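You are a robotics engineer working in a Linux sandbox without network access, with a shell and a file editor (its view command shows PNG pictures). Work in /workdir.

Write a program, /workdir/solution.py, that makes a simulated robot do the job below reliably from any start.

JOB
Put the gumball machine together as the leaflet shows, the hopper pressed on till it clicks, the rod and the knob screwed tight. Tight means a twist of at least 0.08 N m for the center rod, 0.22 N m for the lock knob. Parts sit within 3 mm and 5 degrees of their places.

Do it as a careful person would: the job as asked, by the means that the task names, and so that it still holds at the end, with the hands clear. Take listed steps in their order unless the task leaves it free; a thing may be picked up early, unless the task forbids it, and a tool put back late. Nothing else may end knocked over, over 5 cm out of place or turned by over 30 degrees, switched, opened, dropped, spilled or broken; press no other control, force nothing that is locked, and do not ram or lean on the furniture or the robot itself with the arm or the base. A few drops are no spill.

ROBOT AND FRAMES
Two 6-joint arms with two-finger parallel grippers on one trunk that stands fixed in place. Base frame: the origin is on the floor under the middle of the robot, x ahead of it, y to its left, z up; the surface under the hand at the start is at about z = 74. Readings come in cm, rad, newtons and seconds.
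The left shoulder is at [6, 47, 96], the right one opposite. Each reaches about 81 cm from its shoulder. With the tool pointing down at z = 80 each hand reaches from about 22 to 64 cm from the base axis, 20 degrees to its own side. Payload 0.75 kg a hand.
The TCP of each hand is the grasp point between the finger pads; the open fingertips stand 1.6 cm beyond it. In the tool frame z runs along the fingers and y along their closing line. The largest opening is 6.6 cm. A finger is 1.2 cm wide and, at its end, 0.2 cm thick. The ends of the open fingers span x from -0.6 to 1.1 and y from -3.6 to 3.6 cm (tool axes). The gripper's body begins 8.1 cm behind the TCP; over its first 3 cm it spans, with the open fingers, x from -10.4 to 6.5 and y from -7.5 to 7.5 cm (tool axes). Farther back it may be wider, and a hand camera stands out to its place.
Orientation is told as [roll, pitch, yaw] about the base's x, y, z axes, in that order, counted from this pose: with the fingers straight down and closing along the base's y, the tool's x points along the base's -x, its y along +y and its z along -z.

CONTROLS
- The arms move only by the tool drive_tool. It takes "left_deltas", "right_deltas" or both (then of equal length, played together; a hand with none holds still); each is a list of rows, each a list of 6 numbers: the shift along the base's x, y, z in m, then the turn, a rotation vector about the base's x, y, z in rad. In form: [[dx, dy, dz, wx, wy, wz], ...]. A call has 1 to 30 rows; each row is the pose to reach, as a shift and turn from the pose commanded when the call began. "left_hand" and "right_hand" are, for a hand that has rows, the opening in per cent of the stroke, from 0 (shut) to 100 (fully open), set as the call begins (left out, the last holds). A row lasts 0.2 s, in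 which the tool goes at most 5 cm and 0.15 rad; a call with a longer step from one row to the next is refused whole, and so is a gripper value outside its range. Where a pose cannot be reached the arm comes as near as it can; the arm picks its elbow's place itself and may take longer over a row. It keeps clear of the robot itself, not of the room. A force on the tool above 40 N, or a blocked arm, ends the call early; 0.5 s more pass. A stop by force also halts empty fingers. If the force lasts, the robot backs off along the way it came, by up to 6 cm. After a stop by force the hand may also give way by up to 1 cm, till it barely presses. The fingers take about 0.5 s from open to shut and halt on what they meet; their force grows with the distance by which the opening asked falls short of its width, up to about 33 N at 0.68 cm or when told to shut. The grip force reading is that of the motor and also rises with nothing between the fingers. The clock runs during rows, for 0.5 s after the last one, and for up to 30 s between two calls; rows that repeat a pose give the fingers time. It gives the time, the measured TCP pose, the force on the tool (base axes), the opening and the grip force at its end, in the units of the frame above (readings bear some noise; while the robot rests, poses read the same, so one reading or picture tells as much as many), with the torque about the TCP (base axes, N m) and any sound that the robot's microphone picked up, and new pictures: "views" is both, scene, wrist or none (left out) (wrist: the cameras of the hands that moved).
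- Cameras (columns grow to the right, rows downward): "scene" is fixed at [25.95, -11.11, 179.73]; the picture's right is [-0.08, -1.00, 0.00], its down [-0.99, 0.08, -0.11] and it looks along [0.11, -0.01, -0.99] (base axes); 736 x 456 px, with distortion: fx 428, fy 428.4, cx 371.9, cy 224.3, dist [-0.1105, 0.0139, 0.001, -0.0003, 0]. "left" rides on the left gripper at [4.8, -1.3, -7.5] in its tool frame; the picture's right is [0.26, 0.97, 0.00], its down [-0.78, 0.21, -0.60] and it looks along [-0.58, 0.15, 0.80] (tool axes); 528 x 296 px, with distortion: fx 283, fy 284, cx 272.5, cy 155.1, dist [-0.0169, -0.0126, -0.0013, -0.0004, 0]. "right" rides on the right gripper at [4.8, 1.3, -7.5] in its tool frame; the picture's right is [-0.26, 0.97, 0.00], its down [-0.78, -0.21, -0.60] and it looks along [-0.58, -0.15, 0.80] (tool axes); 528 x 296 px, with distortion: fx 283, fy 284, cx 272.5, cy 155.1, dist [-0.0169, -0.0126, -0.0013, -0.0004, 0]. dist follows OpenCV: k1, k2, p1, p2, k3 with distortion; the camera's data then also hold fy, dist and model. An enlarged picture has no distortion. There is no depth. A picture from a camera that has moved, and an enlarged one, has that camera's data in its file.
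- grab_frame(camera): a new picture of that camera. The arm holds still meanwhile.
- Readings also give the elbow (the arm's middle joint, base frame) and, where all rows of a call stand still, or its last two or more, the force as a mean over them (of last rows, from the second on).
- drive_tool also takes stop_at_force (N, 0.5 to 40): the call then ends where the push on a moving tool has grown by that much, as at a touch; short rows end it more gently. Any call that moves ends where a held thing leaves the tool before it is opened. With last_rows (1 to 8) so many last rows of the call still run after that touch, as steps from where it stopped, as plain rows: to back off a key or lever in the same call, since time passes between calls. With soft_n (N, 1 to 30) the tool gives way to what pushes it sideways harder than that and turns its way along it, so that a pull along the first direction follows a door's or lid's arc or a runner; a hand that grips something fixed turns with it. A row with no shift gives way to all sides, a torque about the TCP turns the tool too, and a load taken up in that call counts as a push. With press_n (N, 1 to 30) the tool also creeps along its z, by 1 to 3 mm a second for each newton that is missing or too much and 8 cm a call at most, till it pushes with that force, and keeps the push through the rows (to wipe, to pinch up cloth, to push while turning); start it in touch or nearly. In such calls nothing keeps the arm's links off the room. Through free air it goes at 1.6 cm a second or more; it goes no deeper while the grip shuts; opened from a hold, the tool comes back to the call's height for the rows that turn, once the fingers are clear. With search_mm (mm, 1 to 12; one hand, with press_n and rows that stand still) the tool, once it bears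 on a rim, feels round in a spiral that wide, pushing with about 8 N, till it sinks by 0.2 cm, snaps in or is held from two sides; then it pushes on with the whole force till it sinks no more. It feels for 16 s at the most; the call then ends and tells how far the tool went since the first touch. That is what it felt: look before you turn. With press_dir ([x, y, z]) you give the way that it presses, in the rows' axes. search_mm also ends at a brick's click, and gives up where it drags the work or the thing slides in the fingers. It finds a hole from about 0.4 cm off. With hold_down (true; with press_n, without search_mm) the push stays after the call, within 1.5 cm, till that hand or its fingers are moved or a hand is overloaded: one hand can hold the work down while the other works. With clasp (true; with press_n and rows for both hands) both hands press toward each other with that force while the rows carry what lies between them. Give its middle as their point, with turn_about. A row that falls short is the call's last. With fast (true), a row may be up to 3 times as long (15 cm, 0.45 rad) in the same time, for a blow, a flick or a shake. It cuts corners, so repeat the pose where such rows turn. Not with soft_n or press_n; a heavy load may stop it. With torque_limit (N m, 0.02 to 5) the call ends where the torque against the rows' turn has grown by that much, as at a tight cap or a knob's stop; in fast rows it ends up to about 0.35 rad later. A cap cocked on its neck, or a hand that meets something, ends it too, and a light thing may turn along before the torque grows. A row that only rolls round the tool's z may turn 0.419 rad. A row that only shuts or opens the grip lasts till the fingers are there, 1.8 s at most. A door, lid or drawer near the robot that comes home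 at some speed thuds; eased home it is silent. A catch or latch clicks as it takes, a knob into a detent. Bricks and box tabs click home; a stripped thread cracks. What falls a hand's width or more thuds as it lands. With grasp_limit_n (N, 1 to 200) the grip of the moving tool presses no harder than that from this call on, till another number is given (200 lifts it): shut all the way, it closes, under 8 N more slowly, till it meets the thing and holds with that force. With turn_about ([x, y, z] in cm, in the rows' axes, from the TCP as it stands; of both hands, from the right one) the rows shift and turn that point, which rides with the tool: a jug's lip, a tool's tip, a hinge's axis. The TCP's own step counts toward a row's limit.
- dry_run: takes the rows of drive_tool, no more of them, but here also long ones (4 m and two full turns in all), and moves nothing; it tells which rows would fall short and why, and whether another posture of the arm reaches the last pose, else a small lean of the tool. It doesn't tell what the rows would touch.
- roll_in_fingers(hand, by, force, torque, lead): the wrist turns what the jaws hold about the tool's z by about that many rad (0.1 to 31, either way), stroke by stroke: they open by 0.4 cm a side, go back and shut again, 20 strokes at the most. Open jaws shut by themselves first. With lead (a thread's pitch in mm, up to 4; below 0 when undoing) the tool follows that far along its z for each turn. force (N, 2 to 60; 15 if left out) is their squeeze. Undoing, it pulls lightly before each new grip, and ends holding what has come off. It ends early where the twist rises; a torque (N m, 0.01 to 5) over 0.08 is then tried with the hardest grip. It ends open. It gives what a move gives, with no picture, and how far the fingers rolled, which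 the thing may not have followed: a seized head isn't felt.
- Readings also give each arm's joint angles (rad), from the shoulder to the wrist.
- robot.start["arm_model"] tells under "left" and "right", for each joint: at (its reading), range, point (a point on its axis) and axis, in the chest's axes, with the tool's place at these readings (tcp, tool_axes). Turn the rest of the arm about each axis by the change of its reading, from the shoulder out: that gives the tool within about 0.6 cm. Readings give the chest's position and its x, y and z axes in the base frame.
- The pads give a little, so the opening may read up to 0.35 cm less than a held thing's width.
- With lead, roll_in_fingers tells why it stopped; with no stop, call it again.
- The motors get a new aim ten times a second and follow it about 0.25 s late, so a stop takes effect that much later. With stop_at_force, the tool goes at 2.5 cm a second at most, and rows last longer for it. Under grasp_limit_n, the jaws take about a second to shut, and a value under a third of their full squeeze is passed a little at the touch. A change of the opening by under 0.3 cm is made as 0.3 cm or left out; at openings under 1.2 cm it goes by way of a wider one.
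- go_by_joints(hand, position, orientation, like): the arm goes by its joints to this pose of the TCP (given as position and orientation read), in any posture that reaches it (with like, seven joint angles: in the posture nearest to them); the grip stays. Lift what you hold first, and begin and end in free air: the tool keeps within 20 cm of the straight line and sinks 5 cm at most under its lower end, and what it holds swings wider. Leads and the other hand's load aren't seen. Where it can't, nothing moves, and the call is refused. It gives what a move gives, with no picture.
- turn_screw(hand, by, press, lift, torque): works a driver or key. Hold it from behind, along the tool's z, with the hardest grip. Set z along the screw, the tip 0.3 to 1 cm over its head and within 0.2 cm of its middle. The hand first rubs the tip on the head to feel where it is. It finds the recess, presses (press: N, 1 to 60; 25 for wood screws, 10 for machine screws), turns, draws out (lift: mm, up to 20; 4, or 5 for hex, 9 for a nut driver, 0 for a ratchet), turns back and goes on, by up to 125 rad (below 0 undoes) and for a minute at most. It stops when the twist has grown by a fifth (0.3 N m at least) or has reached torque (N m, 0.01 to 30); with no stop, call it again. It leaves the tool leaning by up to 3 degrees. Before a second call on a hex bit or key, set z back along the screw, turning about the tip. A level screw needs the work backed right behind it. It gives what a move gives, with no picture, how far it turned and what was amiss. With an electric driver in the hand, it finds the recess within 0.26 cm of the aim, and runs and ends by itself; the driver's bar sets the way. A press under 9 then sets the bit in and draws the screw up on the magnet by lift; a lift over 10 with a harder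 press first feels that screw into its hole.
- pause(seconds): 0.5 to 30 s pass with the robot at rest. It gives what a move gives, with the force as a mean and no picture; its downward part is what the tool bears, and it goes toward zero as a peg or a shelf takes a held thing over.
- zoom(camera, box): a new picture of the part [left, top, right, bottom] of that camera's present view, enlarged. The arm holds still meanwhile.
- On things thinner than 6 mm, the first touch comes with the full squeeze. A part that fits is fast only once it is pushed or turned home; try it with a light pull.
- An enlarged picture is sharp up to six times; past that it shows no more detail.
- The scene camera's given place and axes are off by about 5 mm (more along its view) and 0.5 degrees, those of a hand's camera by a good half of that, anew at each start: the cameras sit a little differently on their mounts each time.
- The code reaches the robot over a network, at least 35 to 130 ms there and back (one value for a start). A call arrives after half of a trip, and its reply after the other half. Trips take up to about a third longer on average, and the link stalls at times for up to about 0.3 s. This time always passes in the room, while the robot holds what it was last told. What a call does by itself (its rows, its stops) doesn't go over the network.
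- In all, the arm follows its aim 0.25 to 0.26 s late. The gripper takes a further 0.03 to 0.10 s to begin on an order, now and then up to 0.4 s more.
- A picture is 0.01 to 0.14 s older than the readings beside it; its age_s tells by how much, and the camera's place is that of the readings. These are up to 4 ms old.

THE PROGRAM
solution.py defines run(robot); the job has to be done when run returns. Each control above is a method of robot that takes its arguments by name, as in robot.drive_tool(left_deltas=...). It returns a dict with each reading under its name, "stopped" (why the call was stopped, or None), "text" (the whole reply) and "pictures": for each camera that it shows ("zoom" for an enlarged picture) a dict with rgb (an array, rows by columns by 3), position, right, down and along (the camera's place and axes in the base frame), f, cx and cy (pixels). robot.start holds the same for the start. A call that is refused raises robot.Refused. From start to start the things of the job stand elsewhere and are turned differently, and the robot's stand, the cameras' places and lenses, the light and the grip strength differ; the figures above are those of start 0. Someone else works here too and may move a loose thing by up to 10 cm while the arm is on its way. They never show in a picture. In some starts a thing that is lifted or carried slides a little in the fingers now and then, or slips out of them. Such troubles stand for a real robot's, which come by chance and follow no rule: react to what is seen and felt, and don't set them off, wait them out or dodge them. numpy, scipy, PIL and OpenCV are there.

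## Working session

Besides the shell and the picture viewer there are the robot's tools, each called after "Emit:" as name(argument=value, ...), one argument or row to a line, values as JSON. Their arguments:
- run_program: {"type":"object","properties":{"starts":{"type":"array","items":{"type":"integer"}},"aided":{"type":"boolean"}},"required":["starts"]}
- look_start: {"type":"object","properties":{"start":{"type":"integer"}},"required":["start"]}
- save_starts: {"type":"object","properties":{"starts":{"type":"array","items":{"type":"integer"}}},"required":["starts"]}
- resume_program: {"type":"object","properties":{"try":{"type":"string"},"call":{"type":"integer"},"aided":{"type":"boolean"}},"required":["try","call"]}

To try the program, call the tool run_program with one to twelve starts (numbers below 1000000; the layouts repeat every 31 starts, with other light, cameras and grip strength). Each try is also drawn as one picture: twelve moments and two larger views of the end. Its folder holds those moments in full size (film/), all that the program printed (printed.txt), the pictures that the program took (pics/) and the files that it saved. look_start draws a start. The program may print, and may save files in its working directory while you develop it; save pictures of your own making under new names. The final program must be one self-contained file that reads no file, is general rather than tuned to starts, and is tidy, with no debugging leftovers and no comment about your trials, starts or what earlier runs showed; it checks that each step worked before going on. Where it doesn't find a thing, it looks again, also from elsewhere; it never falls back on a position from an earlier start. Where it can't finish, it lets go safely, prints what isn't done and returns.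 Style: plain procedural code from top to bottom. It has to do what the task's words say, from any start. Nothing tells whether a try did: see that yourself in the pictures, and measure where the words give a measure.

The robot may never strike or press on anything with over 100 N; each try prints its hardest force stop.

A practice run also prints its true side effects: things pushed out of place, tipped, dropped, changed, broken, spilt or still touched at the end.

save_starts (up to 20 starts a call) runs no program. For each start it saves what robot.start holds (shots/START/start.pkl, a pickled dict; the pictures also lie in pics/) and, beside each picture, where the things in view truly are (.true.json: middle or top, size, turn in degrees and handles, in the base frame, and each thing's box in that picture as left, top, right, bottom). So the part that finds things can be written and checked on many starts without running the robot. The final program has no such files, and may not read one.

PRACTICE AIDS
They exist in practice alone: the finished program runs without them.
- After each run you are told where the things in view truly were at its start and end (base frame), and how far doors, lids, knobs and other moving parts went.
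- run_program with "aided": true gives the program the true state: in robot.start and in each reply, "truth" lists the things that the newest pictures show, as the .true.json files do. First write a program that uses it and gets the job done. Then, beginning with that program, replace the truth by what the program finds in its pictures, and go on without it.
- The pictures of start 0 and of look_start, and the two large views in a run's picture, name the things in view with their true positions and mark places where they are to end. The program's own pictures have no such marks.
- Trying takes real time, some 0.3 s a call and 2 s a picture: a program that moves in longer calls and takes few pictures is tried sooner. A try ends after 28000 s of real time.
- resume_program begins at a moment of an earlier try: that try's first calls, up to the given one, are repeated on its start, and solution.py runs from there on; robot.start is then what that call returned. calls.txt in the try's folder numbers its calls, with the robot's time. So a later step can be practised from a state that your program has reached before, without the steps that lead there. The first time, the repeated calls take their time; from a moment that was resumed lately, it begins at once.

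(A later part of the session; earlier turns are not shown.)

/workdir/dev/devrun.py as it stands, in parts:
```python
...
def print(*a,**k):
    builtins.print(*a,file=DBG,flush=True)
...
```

Emit:
run_program(
  starts=[0,1,4,5,8,20],
  aided=true,
)

```text
start 0: the program ran to its end; ended at 2491 s after 1524 calls; force stops 0; side effects: gum knob on the floor; picture: runs/045_start0/film.png
truly, at the start (base frame, cm): machine base middle [41.5, -11.5, 78.5], turned 14.0 degrees; coin cup middle [33.0, 3.4, 75.9], turned -93.0 degrees; coin mechanism middle [35.0, 12.0, 76.2], turned 121.0 degrees; candy wheel middle [63.9, 2.9, 75.2], turned 34.0 degrees; brush plate middle [46.6, 14.6, 74.8], turned 11.0 degrees; globe middle [55.3, -43.5, 78.8], turned -126.0 degrees; sealing ring middle [36.9, -27.3, 74.6], turned 117.0 degrees; machine lid middle [37.5, -41.4, 75.5], turned 103.0 degrees; hopper middle [46.8, 4.0, 76.5], turned -90.0 degrees; center rod middle [58.3, -27.5, 79.9], turned 90.0 degrees; lock knob middle [65.8, -11.8, 75.0], turned 93.0 degrees
truly, at the end (base frame, cm): machine base middle [41.4, -11.6, 78.5], turned 14.0 degrees; coin cup middle [41.3, -10.7, 80.1], turned 14.0 degrees; coin mechanism middle [42.7, -16.5, 80.7], turned 14.0 degrees; candy wheel middle [41.2, -11.6, 85.1], turned -45.0 degrees; brush plate middle [41.4, -11.8, 85.6], turned 14.0 degrees; globe middle [41.3, -11.6, 88.7], turned -108.0 degrees; machine lid middle [41.8, -11.5, 94.9], turned 108.0 degrees; hopper middle [41.2, -11.6, 85.3], turned -166.0 degrees; center rod middle [41.5, -11.6, 92.1], turned 29.0 degrees; green lead middle [36.0, -66.5, 74.3]; green plug middle [46.7, -61.3, 74.6], turned -90.0 degrees; green plug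 middle [46.7, -71.7, 74.6], turned -90.0 degrees; green tray middle [51.6, 44.5, 75.4], turned -90.0 degrees; blue plug middle [46.8, -78.3, 74.6], turned -90.0 degrees

start 1: the program ran to its end; ended at 1963 s after 1173 calls; force stops 0; side effects: none; picture: runs/045_start1/film.png
truly, at the start (base frame, cm): machine base middle [56.2, -16.9, 78.5], turned 109.0 degrees; coin cup middle [32.3, 1.8, 75.9], turned 124.0 degrees; coin mechanism middle [34.1, 13.3, 76.2], turned -155.0 degrees; candy wheel middle [40.1, -15.4, 75.2], turned -57.0 degrees; brush plate middle [50.2, 15.3, 74.8], turned -168.0 degrees; globe middle [60.4, -40.7, 78.8], turned 96.0 degrees; sealing ring middle [43.5, -33.8, 74.6], turned -118.0 degrees; machine lid middle [34.2, -47.6, 75.5], turned -90.0 degrees; hopper middle [47.2, 3.1, 76.5], turned -12.0 degrees; center rod middle [58.3, -27.5, 79.9], turned 90.0 degrees; lock knob middle [57.1, 5.1, 75.0], turned 159.0 degrees; green lead middle [36.0, -66.5, 74.3]; green plug middle [46.7, -71.7, 74.6], turned -90.0 degrees; blue plug middle [46.8, -78.3, 74.6], turned -90.0 degrees; green plug middle [46.7, -61.3, 74.6], turned -90.0 degrees; green tray middle [51.6, 44.5, 75.4], turned -90.0 degrees
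truly, at the end (base frame, cm): machine base middle [44.4, -17.9, 78.5], turned 107.0 degrees; coin cup middle [43.7, -17.9, 80.1], turned 107.0 degrees; coin mechanism middle [49.3, -16.3, 80.7], turned 107.0 degrees; candy wheel middle [44.4, -17.8, 84.9], turned -134.0 degrees; brush plate middle [44.7, -17.7, 85.3], turned 104.0 degrees; globe middle [44.4, -17.7, 88.4], turned 171.0 degrees; sealing ring middle [44.3, -17.7, 93.1], turned -99.0 degrees; machine lid middle [44.4, -17.8, 94.6], turned -80.0 degrees; hopper middle [44.4, -17.9, 85.0], turned -73.0 degrees; center rod middle [44.4, -17.9, 91.8], turned 46.0 degrees; lock knob middle [44.4, -17.9, 97.2], turned 67.0 degrees; green lead middle [36.0, -66.5, 74.3]; green plug middle [46.7, -61.3, 74.6], turned -90.0 degrees; green plug middle [46.7, -71.7, 74.6], turned -90.0 degrees; blue plug middle [46.8, -78.3, 74.6], turned -90.0 degrees; green tray middle [51.6, 44.5, 75.4], turned -90.0 degrees

start 4: the program ran to its end; ended at 1531 s after 893 calls; force stops 0; side effects: gum lid is still touched; picture: runs/045_start4/film.png
truly, at the start (base frame, cm): machine base middle [40.1, -6.5, 78.5], turned -90.0 degrees; coin cup middle [43.9, 18.6, 75.9], turned -11.0 degrees; coin mechanism middle [35.8, 22.6, 76.2], turned 83.0 degrees; candy wheel middle [60.9, 24.3, 75.2], turned 15.0 degrees; brush plate middle [57.2, -2.0, 74.8], turned -161.0 degrees; globe middle [58.2, -36.3, 78.8], turned -154.0 degrees; sealing ring middle [27.2, -18.0, 74.6], turned -87.0 degrees; machine lid middle [34.6, -36.1, 75.5], turned -19.0 degrees; hopper middle [32.6, 10.6, 76.5], turned 112.0 degrees; center rod middle [53.3, -17.5, 79.9], turned 90.0 degrees; lock knob middle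 [44.2, 7.7, 75.0], turned -59.0 degrees; gumball machine leaflet middle [77.7, -6.7, 87.3], turned -90.0 degrees
truly, at the end (base frame, cm): machine base middle [39.5, -14.1, 78.5], turned -91.0 degrees; coin cup middle [40.4, -14.0, 80.1], turned -90.0 degrees; coin mechanism middle [34.3, -14.0, 80.6], turned -90.0 degrees; candy wheel middle [39.5, -14.1, 84.9], turned -30.0 degrees; globe middle [39.5, -14.1, 88.4], turned -93.0 degrees; sealing ring middle [39.6, -14.2, 93.1], turned -180.0 degrees; machine lid middle [39.5, -14.1, 94.6], turned -15.0 degrees; hopper middle [39.5, -14.1, 85.0], turned 89.0 degrees; lock knob middle [39.5, -14.1, 97.8], turned -46.0 degrees; green tray middle [46.6, 54.5, 75.4], turned -90.0 degrees; gumball machine leaflet middle [77.7, -6.7, 87.3], turned -90.0 degrees; green plug middle [41.8, -51.3, 74.6], turned -90.0 degrees; price flag middle [63.8, 60.0, 78.8], turned -90.0 degrees; price flag middle [63.8, 49.0, 78.8], turned -90.0 degrees
ution.py", line 974, in glide
    reply = drive(world, hand, aims, **options)
  File "solution.py", line 936, in drive
    reply = call(world, "drive_tool", **{hand + "_deltas": rows}, **options)
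  File "solution.py", line 582, in call
    reply = getattr(world["robot"], control)(**arguments)
  File "solution.py", line 1841, in f
    rep=getattr(s.r,n)(**kw); s.note(rep); LOG.append((n,kw,{k:v for k,v in rep.items() if k not in('pictures',)}))
           ~~~~~~~~~~~~^^
Refused: row 1 steps farther than a row can; nothing moved

start 5: the program ran to its end; ended at 2287 s after 1294 calls; force stops 0; side effects: none; picture: runs/045_start5/film.png
truly, at the start (base frame, cm): machine base middle [44.3, 11.4, 78.5], turned 168.0 degrees; coin cup middle [31.2, 12.5, 75.9], turned 19.0 degrees; coin mechanism middle [31.0, 23.3, 76.2], turned -103.0 degrees; candy wheel middle [63.2, 2.2, 75.2], turned 122.0 degrees; brush plate middle [66.4, 26.6, 74.8], turned -68.0 degrees; globe middle [48.7, -18.8, 78.8], turned -72.0 degrees; sealing ring middle [32.0, -6.8, 74.6], turned 12.0 degrees; machine lid middle [32.9, -24.7, 75.5], turned -75.0 degrees; hopper middle [43.8, 29.7, 76.5], turned 33.0 degrees; center rod middle [58.3, -7.5, 79.9], turned 90.0 degrees; lock knob middle [57.6, 20.1, 75.0], turned -109.0 degrees; green tray middle [51.6, 64.5, 75.4], turned -90.0 degrees
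truly, at the end (base frame, cm): machine base middle [41.0, -11.7, 78.5], turned 170.0 degrees; coin mechanism middle [42.0, -6.7, 80.7], turned 170.0 degrees; candy wheel middle [41.1, -11.7, 84.9], turned 170.0 degrees; brush plate middle [41.1, -11.5, 85.3], turned 168.0 degrees; globe middle [41.1, -11.8, 88.4], turned -73.0 degrees; sealing ring middle [41.0, -11.8, 93.1], turned -84.0 degrees; machine lid middle [40.9, -11.8, 94.6], turned 65.0 degrees; hopper middle [41.0, -11.7, 85.0], turned -10.0 degrees; center rod middle [41.0, -11.7, 91.8], turned 34.0 degrees; lock knob middle [41.0, -11.7, 97.2], turned 44.0 degrees; green lead middle [36.0, -46.5, 74.3]; blue plug middle [46.8, -58.3, 74.6], turned -90.0 degrees; green plug middle [46.7, -51.7, 74.6], turned -90.0 degrees; green tray middle [51.6, 64.5, 75.4], turned -90.0 degrees; green plug middle [46.7, -41.3, 74.6], turned -90.0 degrees

start 8: the program ran to its end; ended at 2488 s after 1497 calls; force stops 0; side effects: none; picture: runs/045_start8/film.png
truly, at the start (base frame, cm): machine base middle [46.7, -16.3, 78.5], turned -91.0 degrees; coin cup middle [35.6, -6.9, 75.9], turned -178.0 degrees; coin mechanism middle [29.0, 11.3, 76.2], turned -101.0 degrees; candy wheel middle [63.8, -5.4, 75.2], turned -75.0 degrees; brush plate middle [53.9, 8.7, 74.8], turned 17.0 degrees; globe middle [56.4, -44.5, 78.8], turned 139.0 degrees; sealing ring middle [32.3, -23.5, 74.6], turned -44.0 degrees; machine lid middle [39.2, -41.7, 75.5], turned 56.0 degrees; hopper middle [41.8, 9.2, 76.5], turned 164.0 degrees; center rod middle [58.3, -27.5, 79.9], turned 90.0 degrees; lock knob middle [60.7, -13.8, 75.0], turned -14.0 degrees
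truly, at the end (base frame, cm): machine base middle [44.2, -18.4, 78.5], turned -94.0 degrees; coin cup middle [44.8, -18.4, 80.1], turned 86.0 degrees; coin mechanism middle [39.1, -18.1, 80.7], turned -94.0 degrees; candy wheel middle [43.6, -18.2, 84.8], turned -92.0 degrees; brush plate middle [43.4, -18.1, 85.3], turned -93.0 degrees; globe middle [43.6, -18.2, 88.4], turned -161.0 degrees; sealing ring middle [43.6, -18.3, 93.1], turned -139.0 degrees; machine lid middle [43.6, -18.4, 94.6], turned 79.0 degrees; hopper middle [43.7, -18.3, 85.0], turned 86.0 degrees; center rod middle [43.7, -18.3, 91.8], turned 56.0 degrees; lock knob middle [43.7, -18.3, 97.8], turned -79.0 degrees; green lead middle [36.0, -66.5, 74.3]; green plug middle [46.7, -61.3, 74.6], turned -90.0 degrees; green plug middle [46.7, -71.7, 74.6], turned -90.0 degrees; green tray middle [51.6, 44.5, 75.4], turned -90.0 degrees; blue plug middle [46.8, -78.3, 74.6], turned -90.0 degrees

start 20: the program ran to its end; ended at 1877 s after 1117 calls; force stops 0; side effects: none; picture: runs/045_start20/film.png
truly, at the start (base frame, cm): machine base middle [41.1, -13.1, 78.5], turned -89.0 degrees; coin cup middle [28.2, -15.3, 75.9], turned 9.0 degrees; coin mechanism middle [31.1, 17.7, 76.2], turned -166.0 degrees; candy wheel middle [50.5, 7.1, 75.2], turned 113.0 degrees; brush plate middle [57.5, 17.8, 74.8], turned 61.0 degrees; globe middle [55.7, -34.3, 78.8], turned -151.0 degrees; sealing ring middle [36.0, -27.5, 74.6], turned -7.0 degrees; machine lid middle [36.8, -41.9, 75.5], turned 64.0 degrees; hopper middle [55.6, -7.9, 76.5], turned -169.0 degrees; center rod middle [53.3, -22.5, 79.9], turned 90.0 degrees; lock knob middle [32.9, 2.7, 75.0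], turned 15.0 degrees; gumball machine leaflet middle [76.9, -8.7, 87.3], turned -91.0 degrees
truly, at the end (base frame, cm): machine base middle [39.7, -15.1, 78.5], turned -91.0 degrees; coin mechanism middle [34.6, -14.9, 80.7], turned -91.0 degrees; candy wheel middle [39.7, -15.1, 84.9], turned 92.0 degrees; brush plate middle [39.9, -15.2, 85.3], turned 34.0 degrees; globe middle [39.7, -15.0, 88.4], turned -101.0 degrees; sealing ring middle [39.8, -14.9, 93.1], turned 52.0 degrees; machine lid middle [39.7, -15.1, 94.6], turned 95.0 degrees; hopper middle [39.7, -15.1, 85.0], turned 89.0 degrees; center rod middle [39.7, -15.1, 91.8], turned 164.0 degrees; lock knob middle [39.7, -15.1, 97.2], turned -66.0 degrees; green lead middle [31.0, -61.5, 74.3]; green plug middle [41.7, -56.3, 74.6], turned -90.0 degrees; green plug middle [41.7, -66.7, 74.6], turned -90.0 degrees; green tray middle [46.6, 49.5, 75.4], turned -90.0 degrees; blue plug middle [41.8, -73.3, 74.6], turned -90.0 degrees; price flag middle [63.8, 55.0, 78.8], turned -90.0 degrees
```

```bash
cd /workdir; for s in 0 1 4 5 8 20; do echo "== $s"; grep -n "trying again\|Stopped\|put together\|plug\|SLID\|^T \|lost\|stuck\|heard\|stopped" runs/045_start$s/dbg.txt | grep -v "_held\|_in " | cut -c1-150 | awk '{printf "%s | ", $0} END {print ""}' | sed 's/CHECKPOINT //g'; done; ls runs/045_start1
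```

```text
== 0
31:T 30.1 | 57:T 64.4 | 70:   SLID cup right 0.14 0.29 [-0.1  2.6 -6.9  5.5  4.   1.1] | 85:   SLID cup left 0.44 0.63 [ 0.4  2.8  2.8  3.3 -1.3 -0.3] | 104:   SLID cup left 0.41 0.57 [-1.   2.5  1.   1.1 -0.1 -1. ] | 114:   SLID cup left 0.42 0.53 [ 2.1 -1.9 -0.1  0.2  0.9 -4.9] | 124:   SLID cup left 0.46 0.59 [-0.  -0.5  0.1  0.9  0.5  1.6] | 163:   SLID cup left 0.48 0.59 [-1.   0.9  0.8  1.2  0.5  1.3] | 207:T 283.5 | 216:T 285.4 | 261:T 363.2 | 321:   SLID mechanism left 0.61 0.74 [-1.   3.2  1.3 -1.7 -0.2 -1. ] | 324:T 412.2 | 335:T 413.9 | 356:T 450.7 | 361:   plug [np.float64(0.11), np.float64(0.6)] ([30.6, -10.1, 114.8], -63.0) 27 | 377:   SLID hopper right 0.16 0.6 [-0.9  0.9 -8.  -1.1 -0.9  0.7] | 446:T 540.8 | 473:   #368 drive_tool: heard: snap | 475:T 581.9 | 516:T 661.9 | 535:   SLID wheel right 0.34 0.46 [ 0.  -0.  -0.1 -0.1  0.5 -3.9] | 704:T 802.2 | 719:T 804.0 | 758:T 882.6 | 852:T 941.0 | 869:T 942.7 | 881:rod: the knob isn't where it was; trying again | 882:T 965.6 | 919:T 1044.1 | 1004:T 1100.6 | 1068:T 1317.3 | 1089:T 1377.8 | 1107:T 1414.7 | 1153:   SLID globe right 0.24 0.32 [ 0.2  2.6 -4.2 -0.5  3.8 -3.3] | 1192:   SLID globe left 0.33 0.43 [ 1.3 -6.3 -0.3 -3.1 -2.7  5.4] | 1401:   SLID globe left 0.29 0.39 [-1.1 -6.  -9.7 -4.2 -3.9  0.5] | 1423:   SLID globe left 0.3 0.45 [ 6.6  8.1  5.5  9.2  0.6 -9.4] | 1466:   SLID globe left 0.33 0.41 [ 1.4 -3.8  1.4 -4.3  3.7 -4. ] | 1638:   SLID globe right 0.2 0.28 [-5.7 -4.3 -0.4 -3.9  1.6  6. ] | 1723:   SLID globe left 0.28 0.4 [  6.5 -19.6 -10.7 -26.3   0.8 -14.2] | 1726:globe: the globe doesn't go into its place; trying again | 1727:T 1731.8 | 1748:T 1782.2 | 1884:T 1873.5 | 1905:T 1875.2 | 1922:T 1908.6 | 1999:T 1941.6 | 2022:T 1943.3 | 2038:T 1980.1 | 2144:   SLID lid left 0.33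 0.41 [-0.2 -1.1 -0.3 -1.4  1.5  4.5] | 2422:   #1324 drive_tool: heard: pop | 2446:   SLID lid left 0.3 0.39 [ 0.4  0.8 -1.1 -0.2  2.5  1.8] | 2449:T 2168.0 | 2474:T 2169.8 | 2489:T 2206.2 | 2543:   SLID knob left 0.4 0.48 [-0.1 -3.6  0.1 -0.6 -0.1 -0. ] | 2548:   SLID knob right 0.27 0.35 [ 0.5  3.7 -0.7 -0.2  0.3 -0.9] | 2572:   SLID knob left 0.32 0.43 [-1.  -3.2  1.6 -0.7 -0.   0.4] | 2577:   SLID knob right 0.28 0.36 [ 1.   3.2 -1.6  0.   0.2 -0.6] | 2601:   SLID knob left 0.31 0.4 [-1.2 -2.4  2.1  0.2 -0.2 -0. ] | 2606:   SLID knob right 0.24 0.39 [ 1.3  2.5 -2.2 -0.2  0.3 -0.4] | 2630:   SLID knob left 0.34 0.43 [-1.1 -3.   1.8 -0.  -0.7 -1.3] | 2664:   SLID knob left 0.13 0.2 [ 0.2 -0.3  1.1 -0.6  0.8 -0.4] | 2667:T 2286.3 | 2726:knob: the hopper doesn't click; trying again | 2727:T 2326.1 | 2809:knob: the hopper doesn't click; trying again | 2810:T 2387.0 | 2892:knob: the hopper doesn't click; trying again | 2893:T 2435.5 | 2895:   #1499 drive_tool: heard: thud, thud | 2896:   #1500 drive_tool: heard: thud | 2947:knob: the knob isn't where it was; trying again | 2948:T 2464.9 | 3000:Stopped: the knob isn't where it was. Not done: knob. | 
== 1
31:T 30.6 | 90:T 157.8 | 108:   SLID cup left 0.34 0.44 [-1.2 -1.3  0.3  1.  -0.4  0.8] | 122:   SLID cup right 0.39 0.46 [ 0.7 -0.3 -0.7 -1.6  1.6 -0.8] | 137:   SLID cup left 0.32 0.42 [-0.4 -1.4  0.4  1.3 -1.1  0.1] | 142:   SLID cup right 0.37 0.46 [ 1.2  1.4 -1.2 -1.2 -0.3 -0.2] | 148:   SLID cup left 0.32 0.41 [-1.6 -0.9  1.   1.5  0.2  1. ] | 165:T 218.2 | 174:T 220.1 | 219:T 286.5 | 270:T 327.0 | 281:T 328.8 | 302:T 366.2 | 307:   plug [np.float64(0.34), np.float64(0.76)] ([30.8, -9.9, 114.2], -3.0) 87 | 365:T 414.2 | 392:   #281 drive_tool: heard: snap | 394:T 441.6 | 414:T 476.3 | 448:   SLID wheel right 0.41 0.64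 [-0.1 -0.   0.5 -0.1  0.2  7.6] | 475:   SLID wheel left 0.61 0.68 [ 1.2  0.3 -0.5  0.3 -0.3  0.2] | 507:T 528.4 | 522:T 530.2 | 561:T 609.5 | 622:T 639.3 | 639:T 641.1 | 657:T 680.0 | 695:   SLID rod left 0.66 0.74 [ 0.7  1.5 -1.5  0.2  0.4  0.7] | 762:T 724.8 | 826:T 934.6 | 845:T 993.1 | 863:T 1024.4 | 936:T 1058.9 | 957:T 1060.7 | 974:T 1093.1 | 1096:T 1149.0 | 1119:T 1150.8 | 1135:T 1179.0 | 1216:   SLID lid left 0.32 0.4 [-0.3  0.2  1.  -2.1  0.5  4.3] | 1546:lid: the lid doesn't go into its place; trying again | 1547:T 1308.6 | 1566:T 1350.4 | 1757:   SLID lid right 0.25 0.6 [-0.1 -0.  -5.1  0.2  0.  -1.2] | 2001:lid: the lid doesn't go into its place; trying again | 2002:T 1477.0 | 2004:   #925 drive_tool: stopped in row 8 (right hand): the held thing left the tool; the commanded pose is now the measured one | 2005:lid: the lid slipped out of the fingers; trying again | 2006:T 1486.3 | 2054:T 1502.4 | 2085:T 1582.2 | 2173:   SLID knob left 0.04 0.17 [-0.5 -0.2  2.8 -0.4 -0.1 -0. ] | 2176:T 1612.8 | 2203:knob: the knob doesn't sit in its place; trying again | 2204:T 1612.8 | 2307:T 1845.4 | 2345:The gumball machine is put together. | 
== 4
30:T 31.2 | 92:T 143.3 | 135:T 175.7 | 144:T 177.7 | 189:T 252.9 | 260:   SLID mechanism left 0.51 0.61 [-1.2  4.5  1.2 -0.6  1.4 -0.5] | 263:T 302.1 | 274:T 303.9 | 295:T 345.6 | 300:   plug [np.float64(0.28), np.float64(0.68)] ([30.8, -9.3, 114.2], 102.0) 12 | 357:T 396.1 | 383:   #269 drive_tool: heard: snap | 385:T 420.7 | 426:T 504.3 | 487:T 544.1 | 502:T 545.9 | 521:T 585.1 | 581:T 616.1 | 598:T 617.9 | 616:T 657.2 | 654:   SLID rod left 0.8 0.88 [ 0.1  0.4  1.1  1.3 -0.   0.4] | 693:   SLID rod left 0.78 0.89 [ 0.1  0.9 -0.5  0.2  0.   1.1] | 713:   SLID rod left 0.8 0.88 [-0.1  0.4  0.6  1.4  0.   0.4] | 742:T 719.9 | 806:T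 927.7 | 828:T 995.8 | 846:T 1031.3 | 917:   SLID globe left 0.38 0.5 [ 0.1 -3.  -3.6 -0.  -0.8 -4.1] | 920:T 1072.2 | 941:T 1074.0 | 958:T 1113.9 | 1034:T 1151.1 | 1057:T 1152.9 | 1073:T 1184.6 | 1100:lid: the base isn't where it was; trying again | 1101:T 1195.4 | 1120:T 1241.3 | 1260:   SLID lid left 0.27 0.35 [-1.3 -1.  -0.9 -1.2  1.1 -1.6] | 1263:T 1299.0 | 1288:T 1300.9 | 1303:T 1337.6 | 1500:   #857 drive_tool: heard: pop | 1530:T 1485.0 | 1588:   #889 drive_tool: heard: snap | 1590:Stopped: row 1 steps farther than a row can; nothing moved. Not done: knob. | 
== 5
32:T 33.3 | 142:T 254.8 | 160:   SLID cup left 0.22 0.3 [-0.4 -0.6  0.   0.4 -0.8  2. ] | 193:   SLID cup left 0.29 0.38 [-0.5 -0.4 -0.1  2.6 -0.8  0.2] | 196:T 300.6 | 205:T 302.7 | 242:mechanism: the mechanism isn't where it was; trying again | 243:T 362.6 | 256:   lost ['mechanism'] | 269:T 390.9 | 353:T 501.2 | 364:T 503.0 | 408:T 581.4 | 413:   plug [np.float64(0.75), np.float64(0.3)] ([30.7, -9.5, 115.1], 28.0) 27 | 470:T 636.2 | 498:   #401 drive_tool: heard: snap | 500:T 662.1 | 562:T 791.2 | 577:   SLID wheel left 0.55 0.65 [ 0.6  1.2 -5.3  9.5 -8.6 -2.9] | 582:   SLID wheel right 0.28 0.36 [-1.9 -2.  -2.4 -6.3  3.8  6.2] | 640:T 855.8 | 655:T 857.7 | 694:T 938.3 | 696:   #568 drive_tool: stopped in row 5 (right hand): the held thing left the tool; the commanded pose is now the measured one | 697:plate: the plate slipped out of the fingers; trying again | 698:T 941.8 | 708:   lost ['plate'] | 721:T 977.9 | 782:T 1012.2 | 799:T 1014.1 | 817:T 1056.9 | 883:T 1092.0 | 947:T 1305.6 | 969:T 1371.0 | 987:T 1408.4 | 1050:   SLID globe left 0.3 0.38 [ 1.  -0.6 -1.9  1.9  0.6 -4.4] | 1123:   SLID globe left 0.33 0.51 [ 1.4 -4.  -3.4  0.2 -2.1  3.7] | 1126:T 1493.4 | 1147:T 1495.2 | 1182:T 1582.8 | 1258:T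 1617.0 | 1281:T 1618.8 | 1297:T 1657.5 | 1687:T 1820.9 | 1712:T 1822.7 | 1743:T 1906.9 | 1832:T 1945.8 | 1912:T 2157.8 | 1952:The gumball machine is put together. | 
== 8
31:T 29.7 | 66:T 102.5 | 126:T 160.9 | 135:T 162.8 | 180:T 238.2 | 231:T 288.4 | 242:T 290.2 | 285:T 377.1 | 290:   plug [np.float64(0.27), np.float64(0.7)] ([29.4, -9.9, 114.6], 162.0) 71 | 334:T 429.4 | 361:   #297 drive_tool: heard: snap | 363:T 469.2 | 383:T 505.8 | 444:T 556.0 | 459:T 557.8 | 498:T 643.7 | 559:T 672.4 | 576:T 674.2 | 594:T 714.4 | 677:T 756.8 | 741:T 969.6 | 760:T 1025.2 | 778:T 1057.5 | 820:   SLID globe left 0.32 0.39 [ 1.2 -0.7 -5.6 -1.1  0.5  6. ] | 872:   SLID globe left 0.31 0.48 [  0.2 -12.8 -11.1 -14.7  -4.8   7.2] | 943:   SLID globe left 0.22 0.33 [  6.5 -23.3 -10.6 -25.2   2.9  -7.9] | 965:   SLID globe left 0.3 0.49 [-5.   3.1  5.4  6.5  2.  -0.3] | 987:   SLID globe left 0.27 0.4 [-1.6  3.8  2.6  2.3  7.2 -7.6] | 1100:   SLID globe left 0.31 0.41 [-2.9  2.1  1.6  0.9  6.4 -1.1] | 1122:   SLID globe left 0.31 0.46 [-3.5  6.1  7.3  7.8  5.7 -1.2] | 1165:   SLID globe left 0.32 0.4 [ 0.4  6.5  1.4  0.6  7.4 -5.8] | 1168:globe: the globe slipped out of the fingers; trying again | 1169:T 1299.1 | 1171:   #758 drive_tool: stopped in row 1 (right hand): the held thing left the tool; the commanded pose is now the measured one | 1172:globe: the left hand was stopped on its way; trying again | 1173:T 1300.4 | 1215:T 1322.9 | 1232:T 1358.1 | 1309:T 1395.2 | 1332:T 1397.0 | 1348:T 1426.7 | 1375:lid: the base isn't where it was; trying again | 1376:T 1435.8 | 1395:T 1478.2 | 1855:lid: the lid doesn't go into its place; trying again | 1856:T 1676.9 | 1875:T 1721.3 | 2312:lid: the lid doesn't go into its place; trying again | 2313:T 1910.2 | 2332:T 1958.6 | 2528:T 2052.5 | 2553:T 2054.2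 | 2568:T 2093.5 | 2597:knob: the base isn't where it was; trying again | 2598:T 2104.7 | 2616:T 2160.2 | 2645:knob: the base isn't where it was; trying again | 2646:T 2171.6 | 2664:T 2226.9 | 2693:knob: the base isn't where it was; trying again | 2694:T 2237.7 | 2712:T 2291.8 | 2793:   SLID knob left 0.32 0.46 [-1.2 -0.4  0.9 -0.4 -2.1  0.4] | 2798:   SLID knob right 0.29 0.39 [ 2.5  0.6 -1.6  1.1 -1.1 -0.2] | 2854:   #1425 drive_tool: heard: pop | 2885:T 2384.9 | 2944:knob: the hopper doesn't click; trying again | 2945:T 2425.3 | 3027:Stopped: the hopper doesn't click. Not done: knob. | 
== 20
31:T 30.5 | 93:T 136.8 | 127:T 162.6 | 136:T 164.6 | 181:T 237.6 | 232:T 280.3 | 243:T 282.1 | 264:T 324.8 | 269:   plug [np.float64(0.63), np.float64(0.29)] ([29.6, -10.1, 114.4], 163.0) -17 | 313:T 371.6 | 338:   #259 drive_tool: heard: snap | 340:T 402.6 | 360:T 441.5 | 421:T 481.9 | 436:T 483.6 | 475:T 568.0 | 536:T 608.3 | 553:T 610.0 | 571:T 649.8 | 656:T 683.3 | 720:T 890.0 | 741:T 952.1 | 759:T 984.4 | 830:   SLID globe left 0.33 0.46 [ 0.7 -3.2 -4.6  0.1 -0.6  1.4] | 925:   SLID globe left 0.38 0.45 [ 1.8 -3.1  0.4 -4.4 -0.  -3.9] | 1070:   SLID globe left 0.32 0.41 [ 4.3  4.9  1.1  6.8  0.8 -8.3] | 1226:globe: the globe doesn't go into its place; trying again | 1227:T 1194.3 | 1248:T 1241.8 | 1341:   SLID globe left 0.29 0.42 [ -0.8  -7.  -11.5  -9.9  -4.8   8.1] | 1405:   SLID globe left 0.3 0.43 [-3.5  8.9  2.3  9.7  2.   1.7] | 1458:T 1337.4 | 1479:T 1339.2 | 1496:T 1372.3 | 1572:T 1401.9 | 1595:T 1403.6 | 1611:T 1434.0 | 1782:   SLID lid left 0.29 0.43 [-1.2  0.5 -0.7 -1.2  1.1 -1.1] | 1785:T 1495.6 | 1810:T 1497.4 | 1825:T 1536.2 | 1942:T 1569.4 | 2022:T 1769.2 | 2056:The gumball machine is put together. | 
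calls.txt
cp_cup.pkl
cp_cup_held.pkl
cp_cup_in.pkl
cp_globe.pkl
cp_globe_held.pkl
cp_globe_in.pkl
cp_hopper.pkl
cp_hopper_held.pkl
cp_hopper_in.pkl
cp_knob.pkl
cp_knob2.pkl
cp_knob_held.pkl
cp_knob_in.pkl
cp_knob_run.pkl
cp_lid.pkl
cp_lid2.pkl
cp_lid3.pkl
cp_lid4.pkl
cp_lid_held.pkl
cp_lid_held2.pkl
cp_mechanism.pkl
cp_mechanism_held.pkl
cp_mechanism_in.pkl
cp_plate.pkl
cp_plate_held.pkl
cp_plate_in.pkl
cp_ring.pkl
cp_ring_held.pkl
cp_ring_in.pkl
cp_rod.pkl
cp_rod_held.pkl
cp_rod_in.pkl
cp_rod_run.pkl
cp_wheel.pkl
cp_wheel_held.pkl
cp_wheel_in.pkl
dbg.txt
film
film.png
log.pkl
pics
printed.txt
solution.py
```

```bash
cd /workdir; sed -n 1303,1600p runs/045_start4/dbg.txt | grep -v "^   obs" | cut -c1-170 | head -120
```

```text
T 1337.6
CHECKPOINT knob_held 784
   over knob [ 51.5 217.4  23.4  -1.9   1.3  -3. ] TRUE [ 4.9 21.1] foot 24.8 yaw 29 tilt 2 w 2.69
   lined knob [ 81.  -43.5  68.    4.2 -20.8 -20.8] TRUE [ 7.8 -4.4] foot 29.0 yaw 10 tilt 22 w 2.69
   lined knob [-56.7  10.2 -14.5   0.6  15.4   5.8] TRUE [-5.5  1. ] foot 20.9 yaw 37 tilt 15 w 2.69
   lined knob [ 4.8  9.5 16.7  2.5 -1.1  0.7] TRUE [0.4 0.9] foot 24.3 yaw 33 tilt 4 w 2.69
   lined knob [ 0.9 -2.6  8.2 -0.8 -0.  -0.2] TRUE [ 0.  -0.3] foot 23.5 yaw 32 tilt 2 w 2.69
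   lined knob [-2.5 -0.1  8.4 -0.   0.8  0.3] TRUE [-0.4  0. ] foot 23.6 yaw 32 tilt 1 w 2.69
   lined knob [ 0.6  1.2 10.5 -0.  -0.2  0.4] TRUE [-0.1  0.1] foot 23.7 yaw 32 tilt 3 w 2.69
    low 0.2 0.03 [0.6 0.4 8.9] [-0.06, 0.11, 0.96]
    low 0.4 -0.01 [ 0.2 -0.2  6.5] [0.1, 0.22, 0.77]
    low 0.6 0.03 [0.4 0.4 4.9] [0.13, 0.27, 1.19]
    low 0.8 0.04 [ 0.3 -0.   3. ] [0.36, 0.34, 0.87]
    low 1.0 0.08 [0.5 0.4 1.3] [-0.15, 0.03, 0.95]
    low 1.2 0.13 [ 0.9  0.3 -0.1] [-0.46, -1.08, 5.28]
   #857 drive_tool: heard: pop
    low 1.4 0.31 [ 1.3  0.5 -0.3] [-2.63, -2.5, 7.57]
    low 1.6 0.51 [ 1.9  0.8 -0.3] [-2.98, -2.96, 10.45]
   lowered knob [ 1.6  0.3 -0.9  0.1 -0.1  0.3] TRUE [0.  0.1] foot 22.7 yaw 32 tilt 0 w 2.72
T 1485.0
CHECKPOINT knob_in 862
   inspected knob [ 0.8 -0.2 -0.7 -0.3  0.7  0. ] TRUE [0. 0.] foot 22.7 yaw 32 tilt 0 w 3.81
    press [0.4, 1.2, 3.0] ([39.5, -14.1, 85.1], 89.0)
    press [1.7, 1.2, 8.9] ([39.5, -14.1, 85.1], 89.0)
    press [1.5, 2.0, 12.9] ([39.5, -14.1, 85.1], 89.0)
    press [1.2, 2.4, 15.4] ([39.5, -14.1, 85.1], 89.0)
    press [0.9, 1.4, 17.6] ([39.5, -14.1, 85.1], 89.0)
    press [1.2, 1.0, 20.5] ([39.5, -14.1, 85.0], 89.0)
    press [1.9, 0.3, 24.8] ([39.5, -14.1, 85.0], 89.0)
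    press [3.1, 1.3, 22.5] ([39.5, -14.1, 85.0], 89.0)
    press [2.1, 1.4, 29.8] ([39.5, -14.1, 85.0], 89.0)
   #889 drive_tool: heard: snap
    press [1.9, -0.5, 34.1] ([39.5, -14.1, 85.0], 89.0)
Stopped: row 1 steps farther than a row can; nothing moved. Not done: knob.
ution.py", line 974, in glide
    reply = drive(world, hand, aims, **options)
  File "solution.py", line 936, in drive
    reply = call(world, "drive_tool", **{hand + "_deltas": rows}, **options)
  File "solution.py", line 582, in call
    reply = getattr(world["robot"], control)(**arguments)
  File "solution.py", line 1841, in f
    rep=getattr(s.r,n)(**kw); s.note(rep); LOG.append((n,kw,{k:v for k,v in rep.items() if k not in('pictures',)}))
```

```bash
cd /workdir; cat > dev/cl.py <<'E'
import pickle,sys,numpy as np
np.set_printoptions(precision=2,suppress=True,linewidth=200)
L=pickle.load(open('/workdir/runs/%s/log.pkl'%sys.argv[1],'rb'))['log']
a,b=int(sys.argv[2]),int(sys.argv[3])
for i in range(a-1,min(b,len(L))):
    n,kw,r=L[i]
    if n in('zoom','grab_frame'): print(i+1,n,kw.get('camera')); continue
    h='left' if 'left_deltas' in kw or kw.get('hand')=='left' else 'right'
    rows=kw.get(h+'_deltas')
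    print(i+1,n[:5],h,len(rows) if rows else '',np.array(rows[-1])*[100,100,100,1,1,1] if rows else '',{k:v for k,v in kw.items() if 'deltas' not in k and k not in('position','orientation')} or '',r.get(h+'_position'),np.array(r.get(h+'_joint angles')),np.array(r.get(h+'_ft_force')).round(0),r.get('heard') or '',r['stopped'] or '')
    if len(sys.argv)>4: print(r['text'])
E
dev/py dev/cl.py 045_start4 772 812 | cut -c1-220
```

```text
772 zoom right
773 zoom right
774 drive right 8 [ 5.65  0.59  0.05  0.15 -0.27 -0.05]  [43.62, 6.47, 79.0] [ 1.03  0.96  0.    1.05 -0.4   0.62  0.81] [0. 1. 1.]  
775 zoom right
776 drive right 2 [0. 0. 0. 0. 0. 0.] {'right_hand': 73.03030303030303} [43.68, 6.48, 78.86] [ 1.03  0.96  0.    1.06 -0.41  0.61  0.83] [1. 0. 1.]  
777 drive right 8 [ 0.59  0.6   0.7   0.01 -0.02 -0.  ]  [43.98, 6.8, 79.11] [ 1.03  0.97  0.    1.02 -0.42  0.63  0.83] [-3. -3.  1.]  
778 drive right 6 [ 0.   -0.21 -2.95  0.    0.01 -0.02]  [44.17, 6.74, 76.57] [ 1.03  1.02  0.    1.02 -0.45  0.58  0.87] [ 0. -0.  1.]  
779 zoom right
780 drive right 8 [-0.08 -0.09 -0.63 -0.02 -0.    0.  ]  [44.03, 6.6, 75.82] [ 1.03  1.04  0.    1.01 -0.46  0.59  0.88] [-1. -3.  3.]  
781 drive right 8 [ 0.06  0.06  0.05  0.01  0.   -0.01]  [44.04, 6.63, 75.84] [ 1.03  1.04  0.    1.01 -0.45  0.59  0.88] [-1. -3.  3.]  
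782 drive right 6 [0. 0. 0. 0. 0. 0.] {'grasp_limit_n': 200, 'right_hand': 0.0} [44.25, 6.62, 75.82] [ 1.03  1.04  0.    1.01 -0.46  0.59  0.88] [-2. -4.  2.]  
783 drive right 6 [ 0.17  0.1   5.16  0.01  0.   -0.01]  [43.96, 6.16, 77.86] [ 1.03  1.    0.    1.   -0.41  0.67  0.83] [ 2.  3. -2.]  
784 zoom right
785 drive right 22 [ -4.71 -20.6   22.55   0.02  -0.03   0.02]  [44.15, 7.26, 101.25] [ 1.03  0.98  0.    0.25 -0.24  1.4   0.51] [-1. -1. -0.]  
786 drive right 1 [0. 0. 0. 0. 0. 0.]  [44.19, 7.33, 100.87] [ 1.03  0.99  0.    0.23 -0.24  1.4   0.51] [-1. -1. -1.]  
787 drive left 22 [-16.47 -62.01   4.26  -0.03  -0.46  -0.88] {'left_hand': 100.0} [13.59, -3.67, 109.79] [ 1.58  0.4   0.    0.95 -0.41  1.57  0.97] [ 1.  5. -2.]  
788 zoom right
789 zoom left
790 drive right 18 [-20.82 -22.78 -16.     0.11  -0.    -0.03]  [23.41, -15.76, 86.09] [ 1.25  0.03  0.    2.46 -1.32  0.35  2.02] [ 1.  2. -1.]  
791 drive right 12 [11.78  1.7  14.63 -0.01 -0.32  0.04]  [35.12, -13.81, 101.42] [ 1.02 -0.12  0.    2.14 -1.02  0.45  1.26] [ 1. -0.  0.]  
792 drive right 10 [ 5.49  1.46  8.64  0.19 -0.16  0.06]  [40.66, -12.32, 110.19] [ 0.87 -0.12  0.    1.98 -1.05  0.25  1.2 ] [ 0.  2. -0.]  
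793 drive right 10 [ 0.54  2.95  3.82  0.18 -0.11  0.14]  [41.25, -9.37, 114.01] [ 0.83 -0.09  0.    1.94 -2.78  0.07  2.92] [ 0.  0. -1.]  
794 drive right 15 [ 3.59 -8.59 13.13  0.27 -0.66 -0.48]  [44.82, -17.95, 127.22] [ 0.82 -0.08  0.    1.94 -2.58  0.93  2.55] [-0. -0.  1.]  
795 drive right 14 [  2.61 -13.32  -9.33   0.1    0.48  -0.71]  [47.41, -31.37, 117.73] [ 0.8  -0.04  0.    1.91 -1.69  1.25  1.98] [-1. -0.  0.]  
796 drive right 11 [ -0.12   3.98 -10.     0.08   0.5    0.18]  [47.29, -27.33, 107.82] [ 0.79 -0.    0.    1.88 -1.19  0.99  1.63] [0. 0. 0.]  
797 drive right 9 [-0.56  5.1  -2.67  0.02  0.12  0.26]  [46.68, -22.24, 105.12] [ 0.8   0.01  0.    1.88 -1.03  0.78  1.41] [1. 1. 1.]  
798 drive right 8 [-0.57  2.74 -0.66  0.    0.02  0.14]  [46.17, -19.55, 104.42] [ 0.81  0.02  0.    1.88 -0.97  0.67  1.3 ] [-0.  0. -0.]  
799 zoom right
800 zoom left
801 drive right 8 [-0.67  1.62 -0.4   0.    0.01  0.08]  [45.45, -17.9, 103.98] [ 0.82  0.02  0.    1.89 -0.94  0.6   1.24] [0. 0. 1.]  
802 drive right 9 [-1.09  2.33 -0.25  0.03  0.01  0.12]  [44.42, -15.5, 103.73] [ 0.83  0.02  0.    1.89 -0.85  0.51  1.13] [-0.  0. -0.]  
803 drive right 9 [-0.93  1.59 -0.12  0.04  0.02  0.08]  [43.46, -13.96, 103.36] [ 0.84  0.02  0.    1.9  -0.74  0.43  1.02] [-0.  0.  1.]  
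804 drive right 9 [-1.11  2.09  0.4   0.06  0.01  0.11]  [42.38, -11.82, 103.87] [ 0.84  0.02  0.    1.9  -0.57  0.34  0.84] [-0.  0.  0.]  
805 drive right 9 [-1.78  2.51  0.54  0.07  0.02  0.14]  [40.53, -9.34, 104.46] [ 0.84  0.01  0.    1.9  -0.1   0.26  0.37] [-2.  0.  0.]  
806 drive right 9 [-3.19  1.77 -0.88  0.03  0.12  0.14]  [37.42, -7.6, 103.79] [ 0.84  0.01  0.    1.9   0.46  0.35 -0.16] [-0. -0.  0.]  
807 drive right 9 [-3.44 -2.07 -3.83 -0.16  0.23  0.02]  [33.92, -9.8, 99.92] [0.84 0.02 0.   1.9  0.36 0.61 0.  ] [ 0. -0.  1.]  
808 drive right 9 [-0.25 -3.75 -2.25 -0.2   0.06 -0.08]  [33.66, -13.52, 97.72] [0.84 0.02 0.   1.91 0.13 0.77 0.24] [0. 1. 0.]  
809 zoom right
810 zoom left
811 drive right 9 [ 1.35 -2.49 -0.34 -0.12 -0.06 -0.07]  [35.03, -15.94, 97.32] [ 0.84  0.02  0.    1.9  -0.07  0.82  0.4 ] [-0.  0.  1.]  
812 drive right 9 [ 3.22 -1.73  1.3  -0.07 -0.18 -0.06]  [38.2, -17.64, 98.64] [ 0.85  0.01  0.    1.9  -0.34  0.79  0.58] [-1. -0. -0.]  
```

```bash
cd /workdir; dev/py dev/cl.py 045_start4 785 786 v | cut -c1-400 | grep -v truth; dev/py - <<'E'
import pickle,numpy as np
np.set_printoptions(precision=3,suppress=True,linewidth=200)
L=pickle.load(open('/workdir/runs/045_start4/log.pkl','rb'))['log']
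print(np.array(L[784][1]['right_deltas']))
E
```

```text
785 drive right 22 [ -4.71 -20.6   22.55   0.02  -0.03   0.02]  [44.15, 7.26, 101.25] [ 1.03  0.98  0.    0.25 -0.24  1.4   0.51] [-1. -1. -0.]  
clock: 1340.1
left_position: [30.02, 58.1, 106.01]
left_orientation: [0.005, -0.019, 0.334]
left_ft_force: [0.3, -0.2, 0.1]
left_moment: [0.0, 0.03, -0.02]
left_gripper_width: 6.58
left_gripper_force: 0.0
left_joint angles: [-0.431, -0.325, 0.0, 1.906, -0.003, 1.541, -0.098]
left_elbow: [2.41, 45.39, 126.31]
right_position: [44.15, 7.26, 101.25]
right_orientation: [0.054, -0.571, 0.478]
right_ft_force: [-0.9, -1.3, -0.4]
right_moment: [0.02, -0.05, -0.01]
right_gripper_width: 2.69
right_gripper_force: 31.6
right_joint angles: [1.03, 0.976, 0.0, 0.25, -0.243, 1.396, 0.513]
right_elbow: [20.52, -22.9, 107.89]
right hand out of reach, approached as far as the arm can: row 7 (row 7: the arm is stretched; short by 1.2 cm and 0.0 rad)
right joints allow a turn about the tool's z of: [2.443, -3.491]
chest position: [0.0, 0.0, 95.99]
chest axes: [[1.0, 0.0, 0.0], [0.0, 1.0, 0.0], [0.0, 0.0, 1.0]]
786 drive right 1 [0. 0. 0. 0. 0. 0.]  [44.19, 7.33, 100.87] [ 1.03  0.99  0.    0.23 -0.24  1.4   0.51] [-1. -1. -1.]  
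clock: 1340.9
left_position: [30.02, 58.1, 106.0]
left_orientation: [0.005, -0.019, 0.334]
left_ft_force: [-0.4, -0.7, -1.0]
left_mean force: [-0.32, -0.24, 0.04]
left_moment: [0.02, -0.02, -0.01]
left_gripper_width: 6.58
left_gripper_force: 0.1
left_joint angles: [-0.431, -0.325, 0.0, 1.906, -0.003, 1.541, -0.098]
left_elbow: [2.41, 45.39, 126.31]
right_position: [44.19, 7.33, 100.87]
right_orientation: [0.052, -0.567, 0.478]
right_ft_force: [-1.4, -0.8, -1.0]
right_mean force: [-0.1, 0.05, -0.36]
right_moment: [-0.07, 0.01, -0.02]
right_gripper_width: 2.69
right_gripper_force: 31.6
right_joint angles: [1.03, 0.99, 0.0, 0.234, -0.241, 1.401, 0.511]
right_elbow: [20.6, -22.7, 107.49]
right joints allow a turn about the tool's z of: [2.443, -3.491]
chest position: [0.0, 0.0, 95.99]
chest axes: [[1.0, 0.0, 0.0], [0.0, 1.0, 0.0], [0.0, 0.0, 1.0]]
[[-0.003  0.006  0.036  0.003 -0.015 -0.002]
 [-0.003  0.006  0.071  0.    -0.021 -0.006]
 [-0.004  0.006  0.106 -0.001 -0.024 -0.006]
 [-0.004  0.006  0.14  -0.    -0.023 -0.   ]
 [-0.005  0.006  0.175  0.001 -0.021  0.01 ]
 [-0.002  0.003  0.191 -0.02  -0.002  0.02 ]
 [-0.003  0.002  0.225 -0.017  0.002  0.044]
 [-0.005 -0.016  0.24   0.002 -0.017  0.031]
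 [-0.009 -0.033  0.24   0.004 -0.021  0.029]
 [-0.013 -0.05   0.241  0.007 -0.024  0.027]
 [-0.017 -0.067  0.241  0.009 -0.028  0.026]
 [-0.021 -0.084  0.242  0.012 -0.032  0.025]
 [-0.025 -0.102  0.243  0.011 -0.038  0.032]
 [-0.029 -0.119  0.243  0.014 -0.042  0.032]
 [-0.034 -0.136  0.244  0.023 -0.038  0.03 ]
 [-0.038 -0.153  0.244  0.027 -0.041  0.029]
 [-0.042 -0.171  0.245  0.032 -0.044  0.029]
 [-0.045 -0.189  0.246  0.037 -0.048  0.028]
 [-0.049 -0.206  0.247  0.042 -0.051  0.027]
 [-0.047 -0.206  0.229  0.02  -0.035  0.021]
 [-0.047 -0.206  0.227  0.02  -0.035  0.021]
 [-0.047 -0.206  0.225  0.02  -0.035  0.021]]
```

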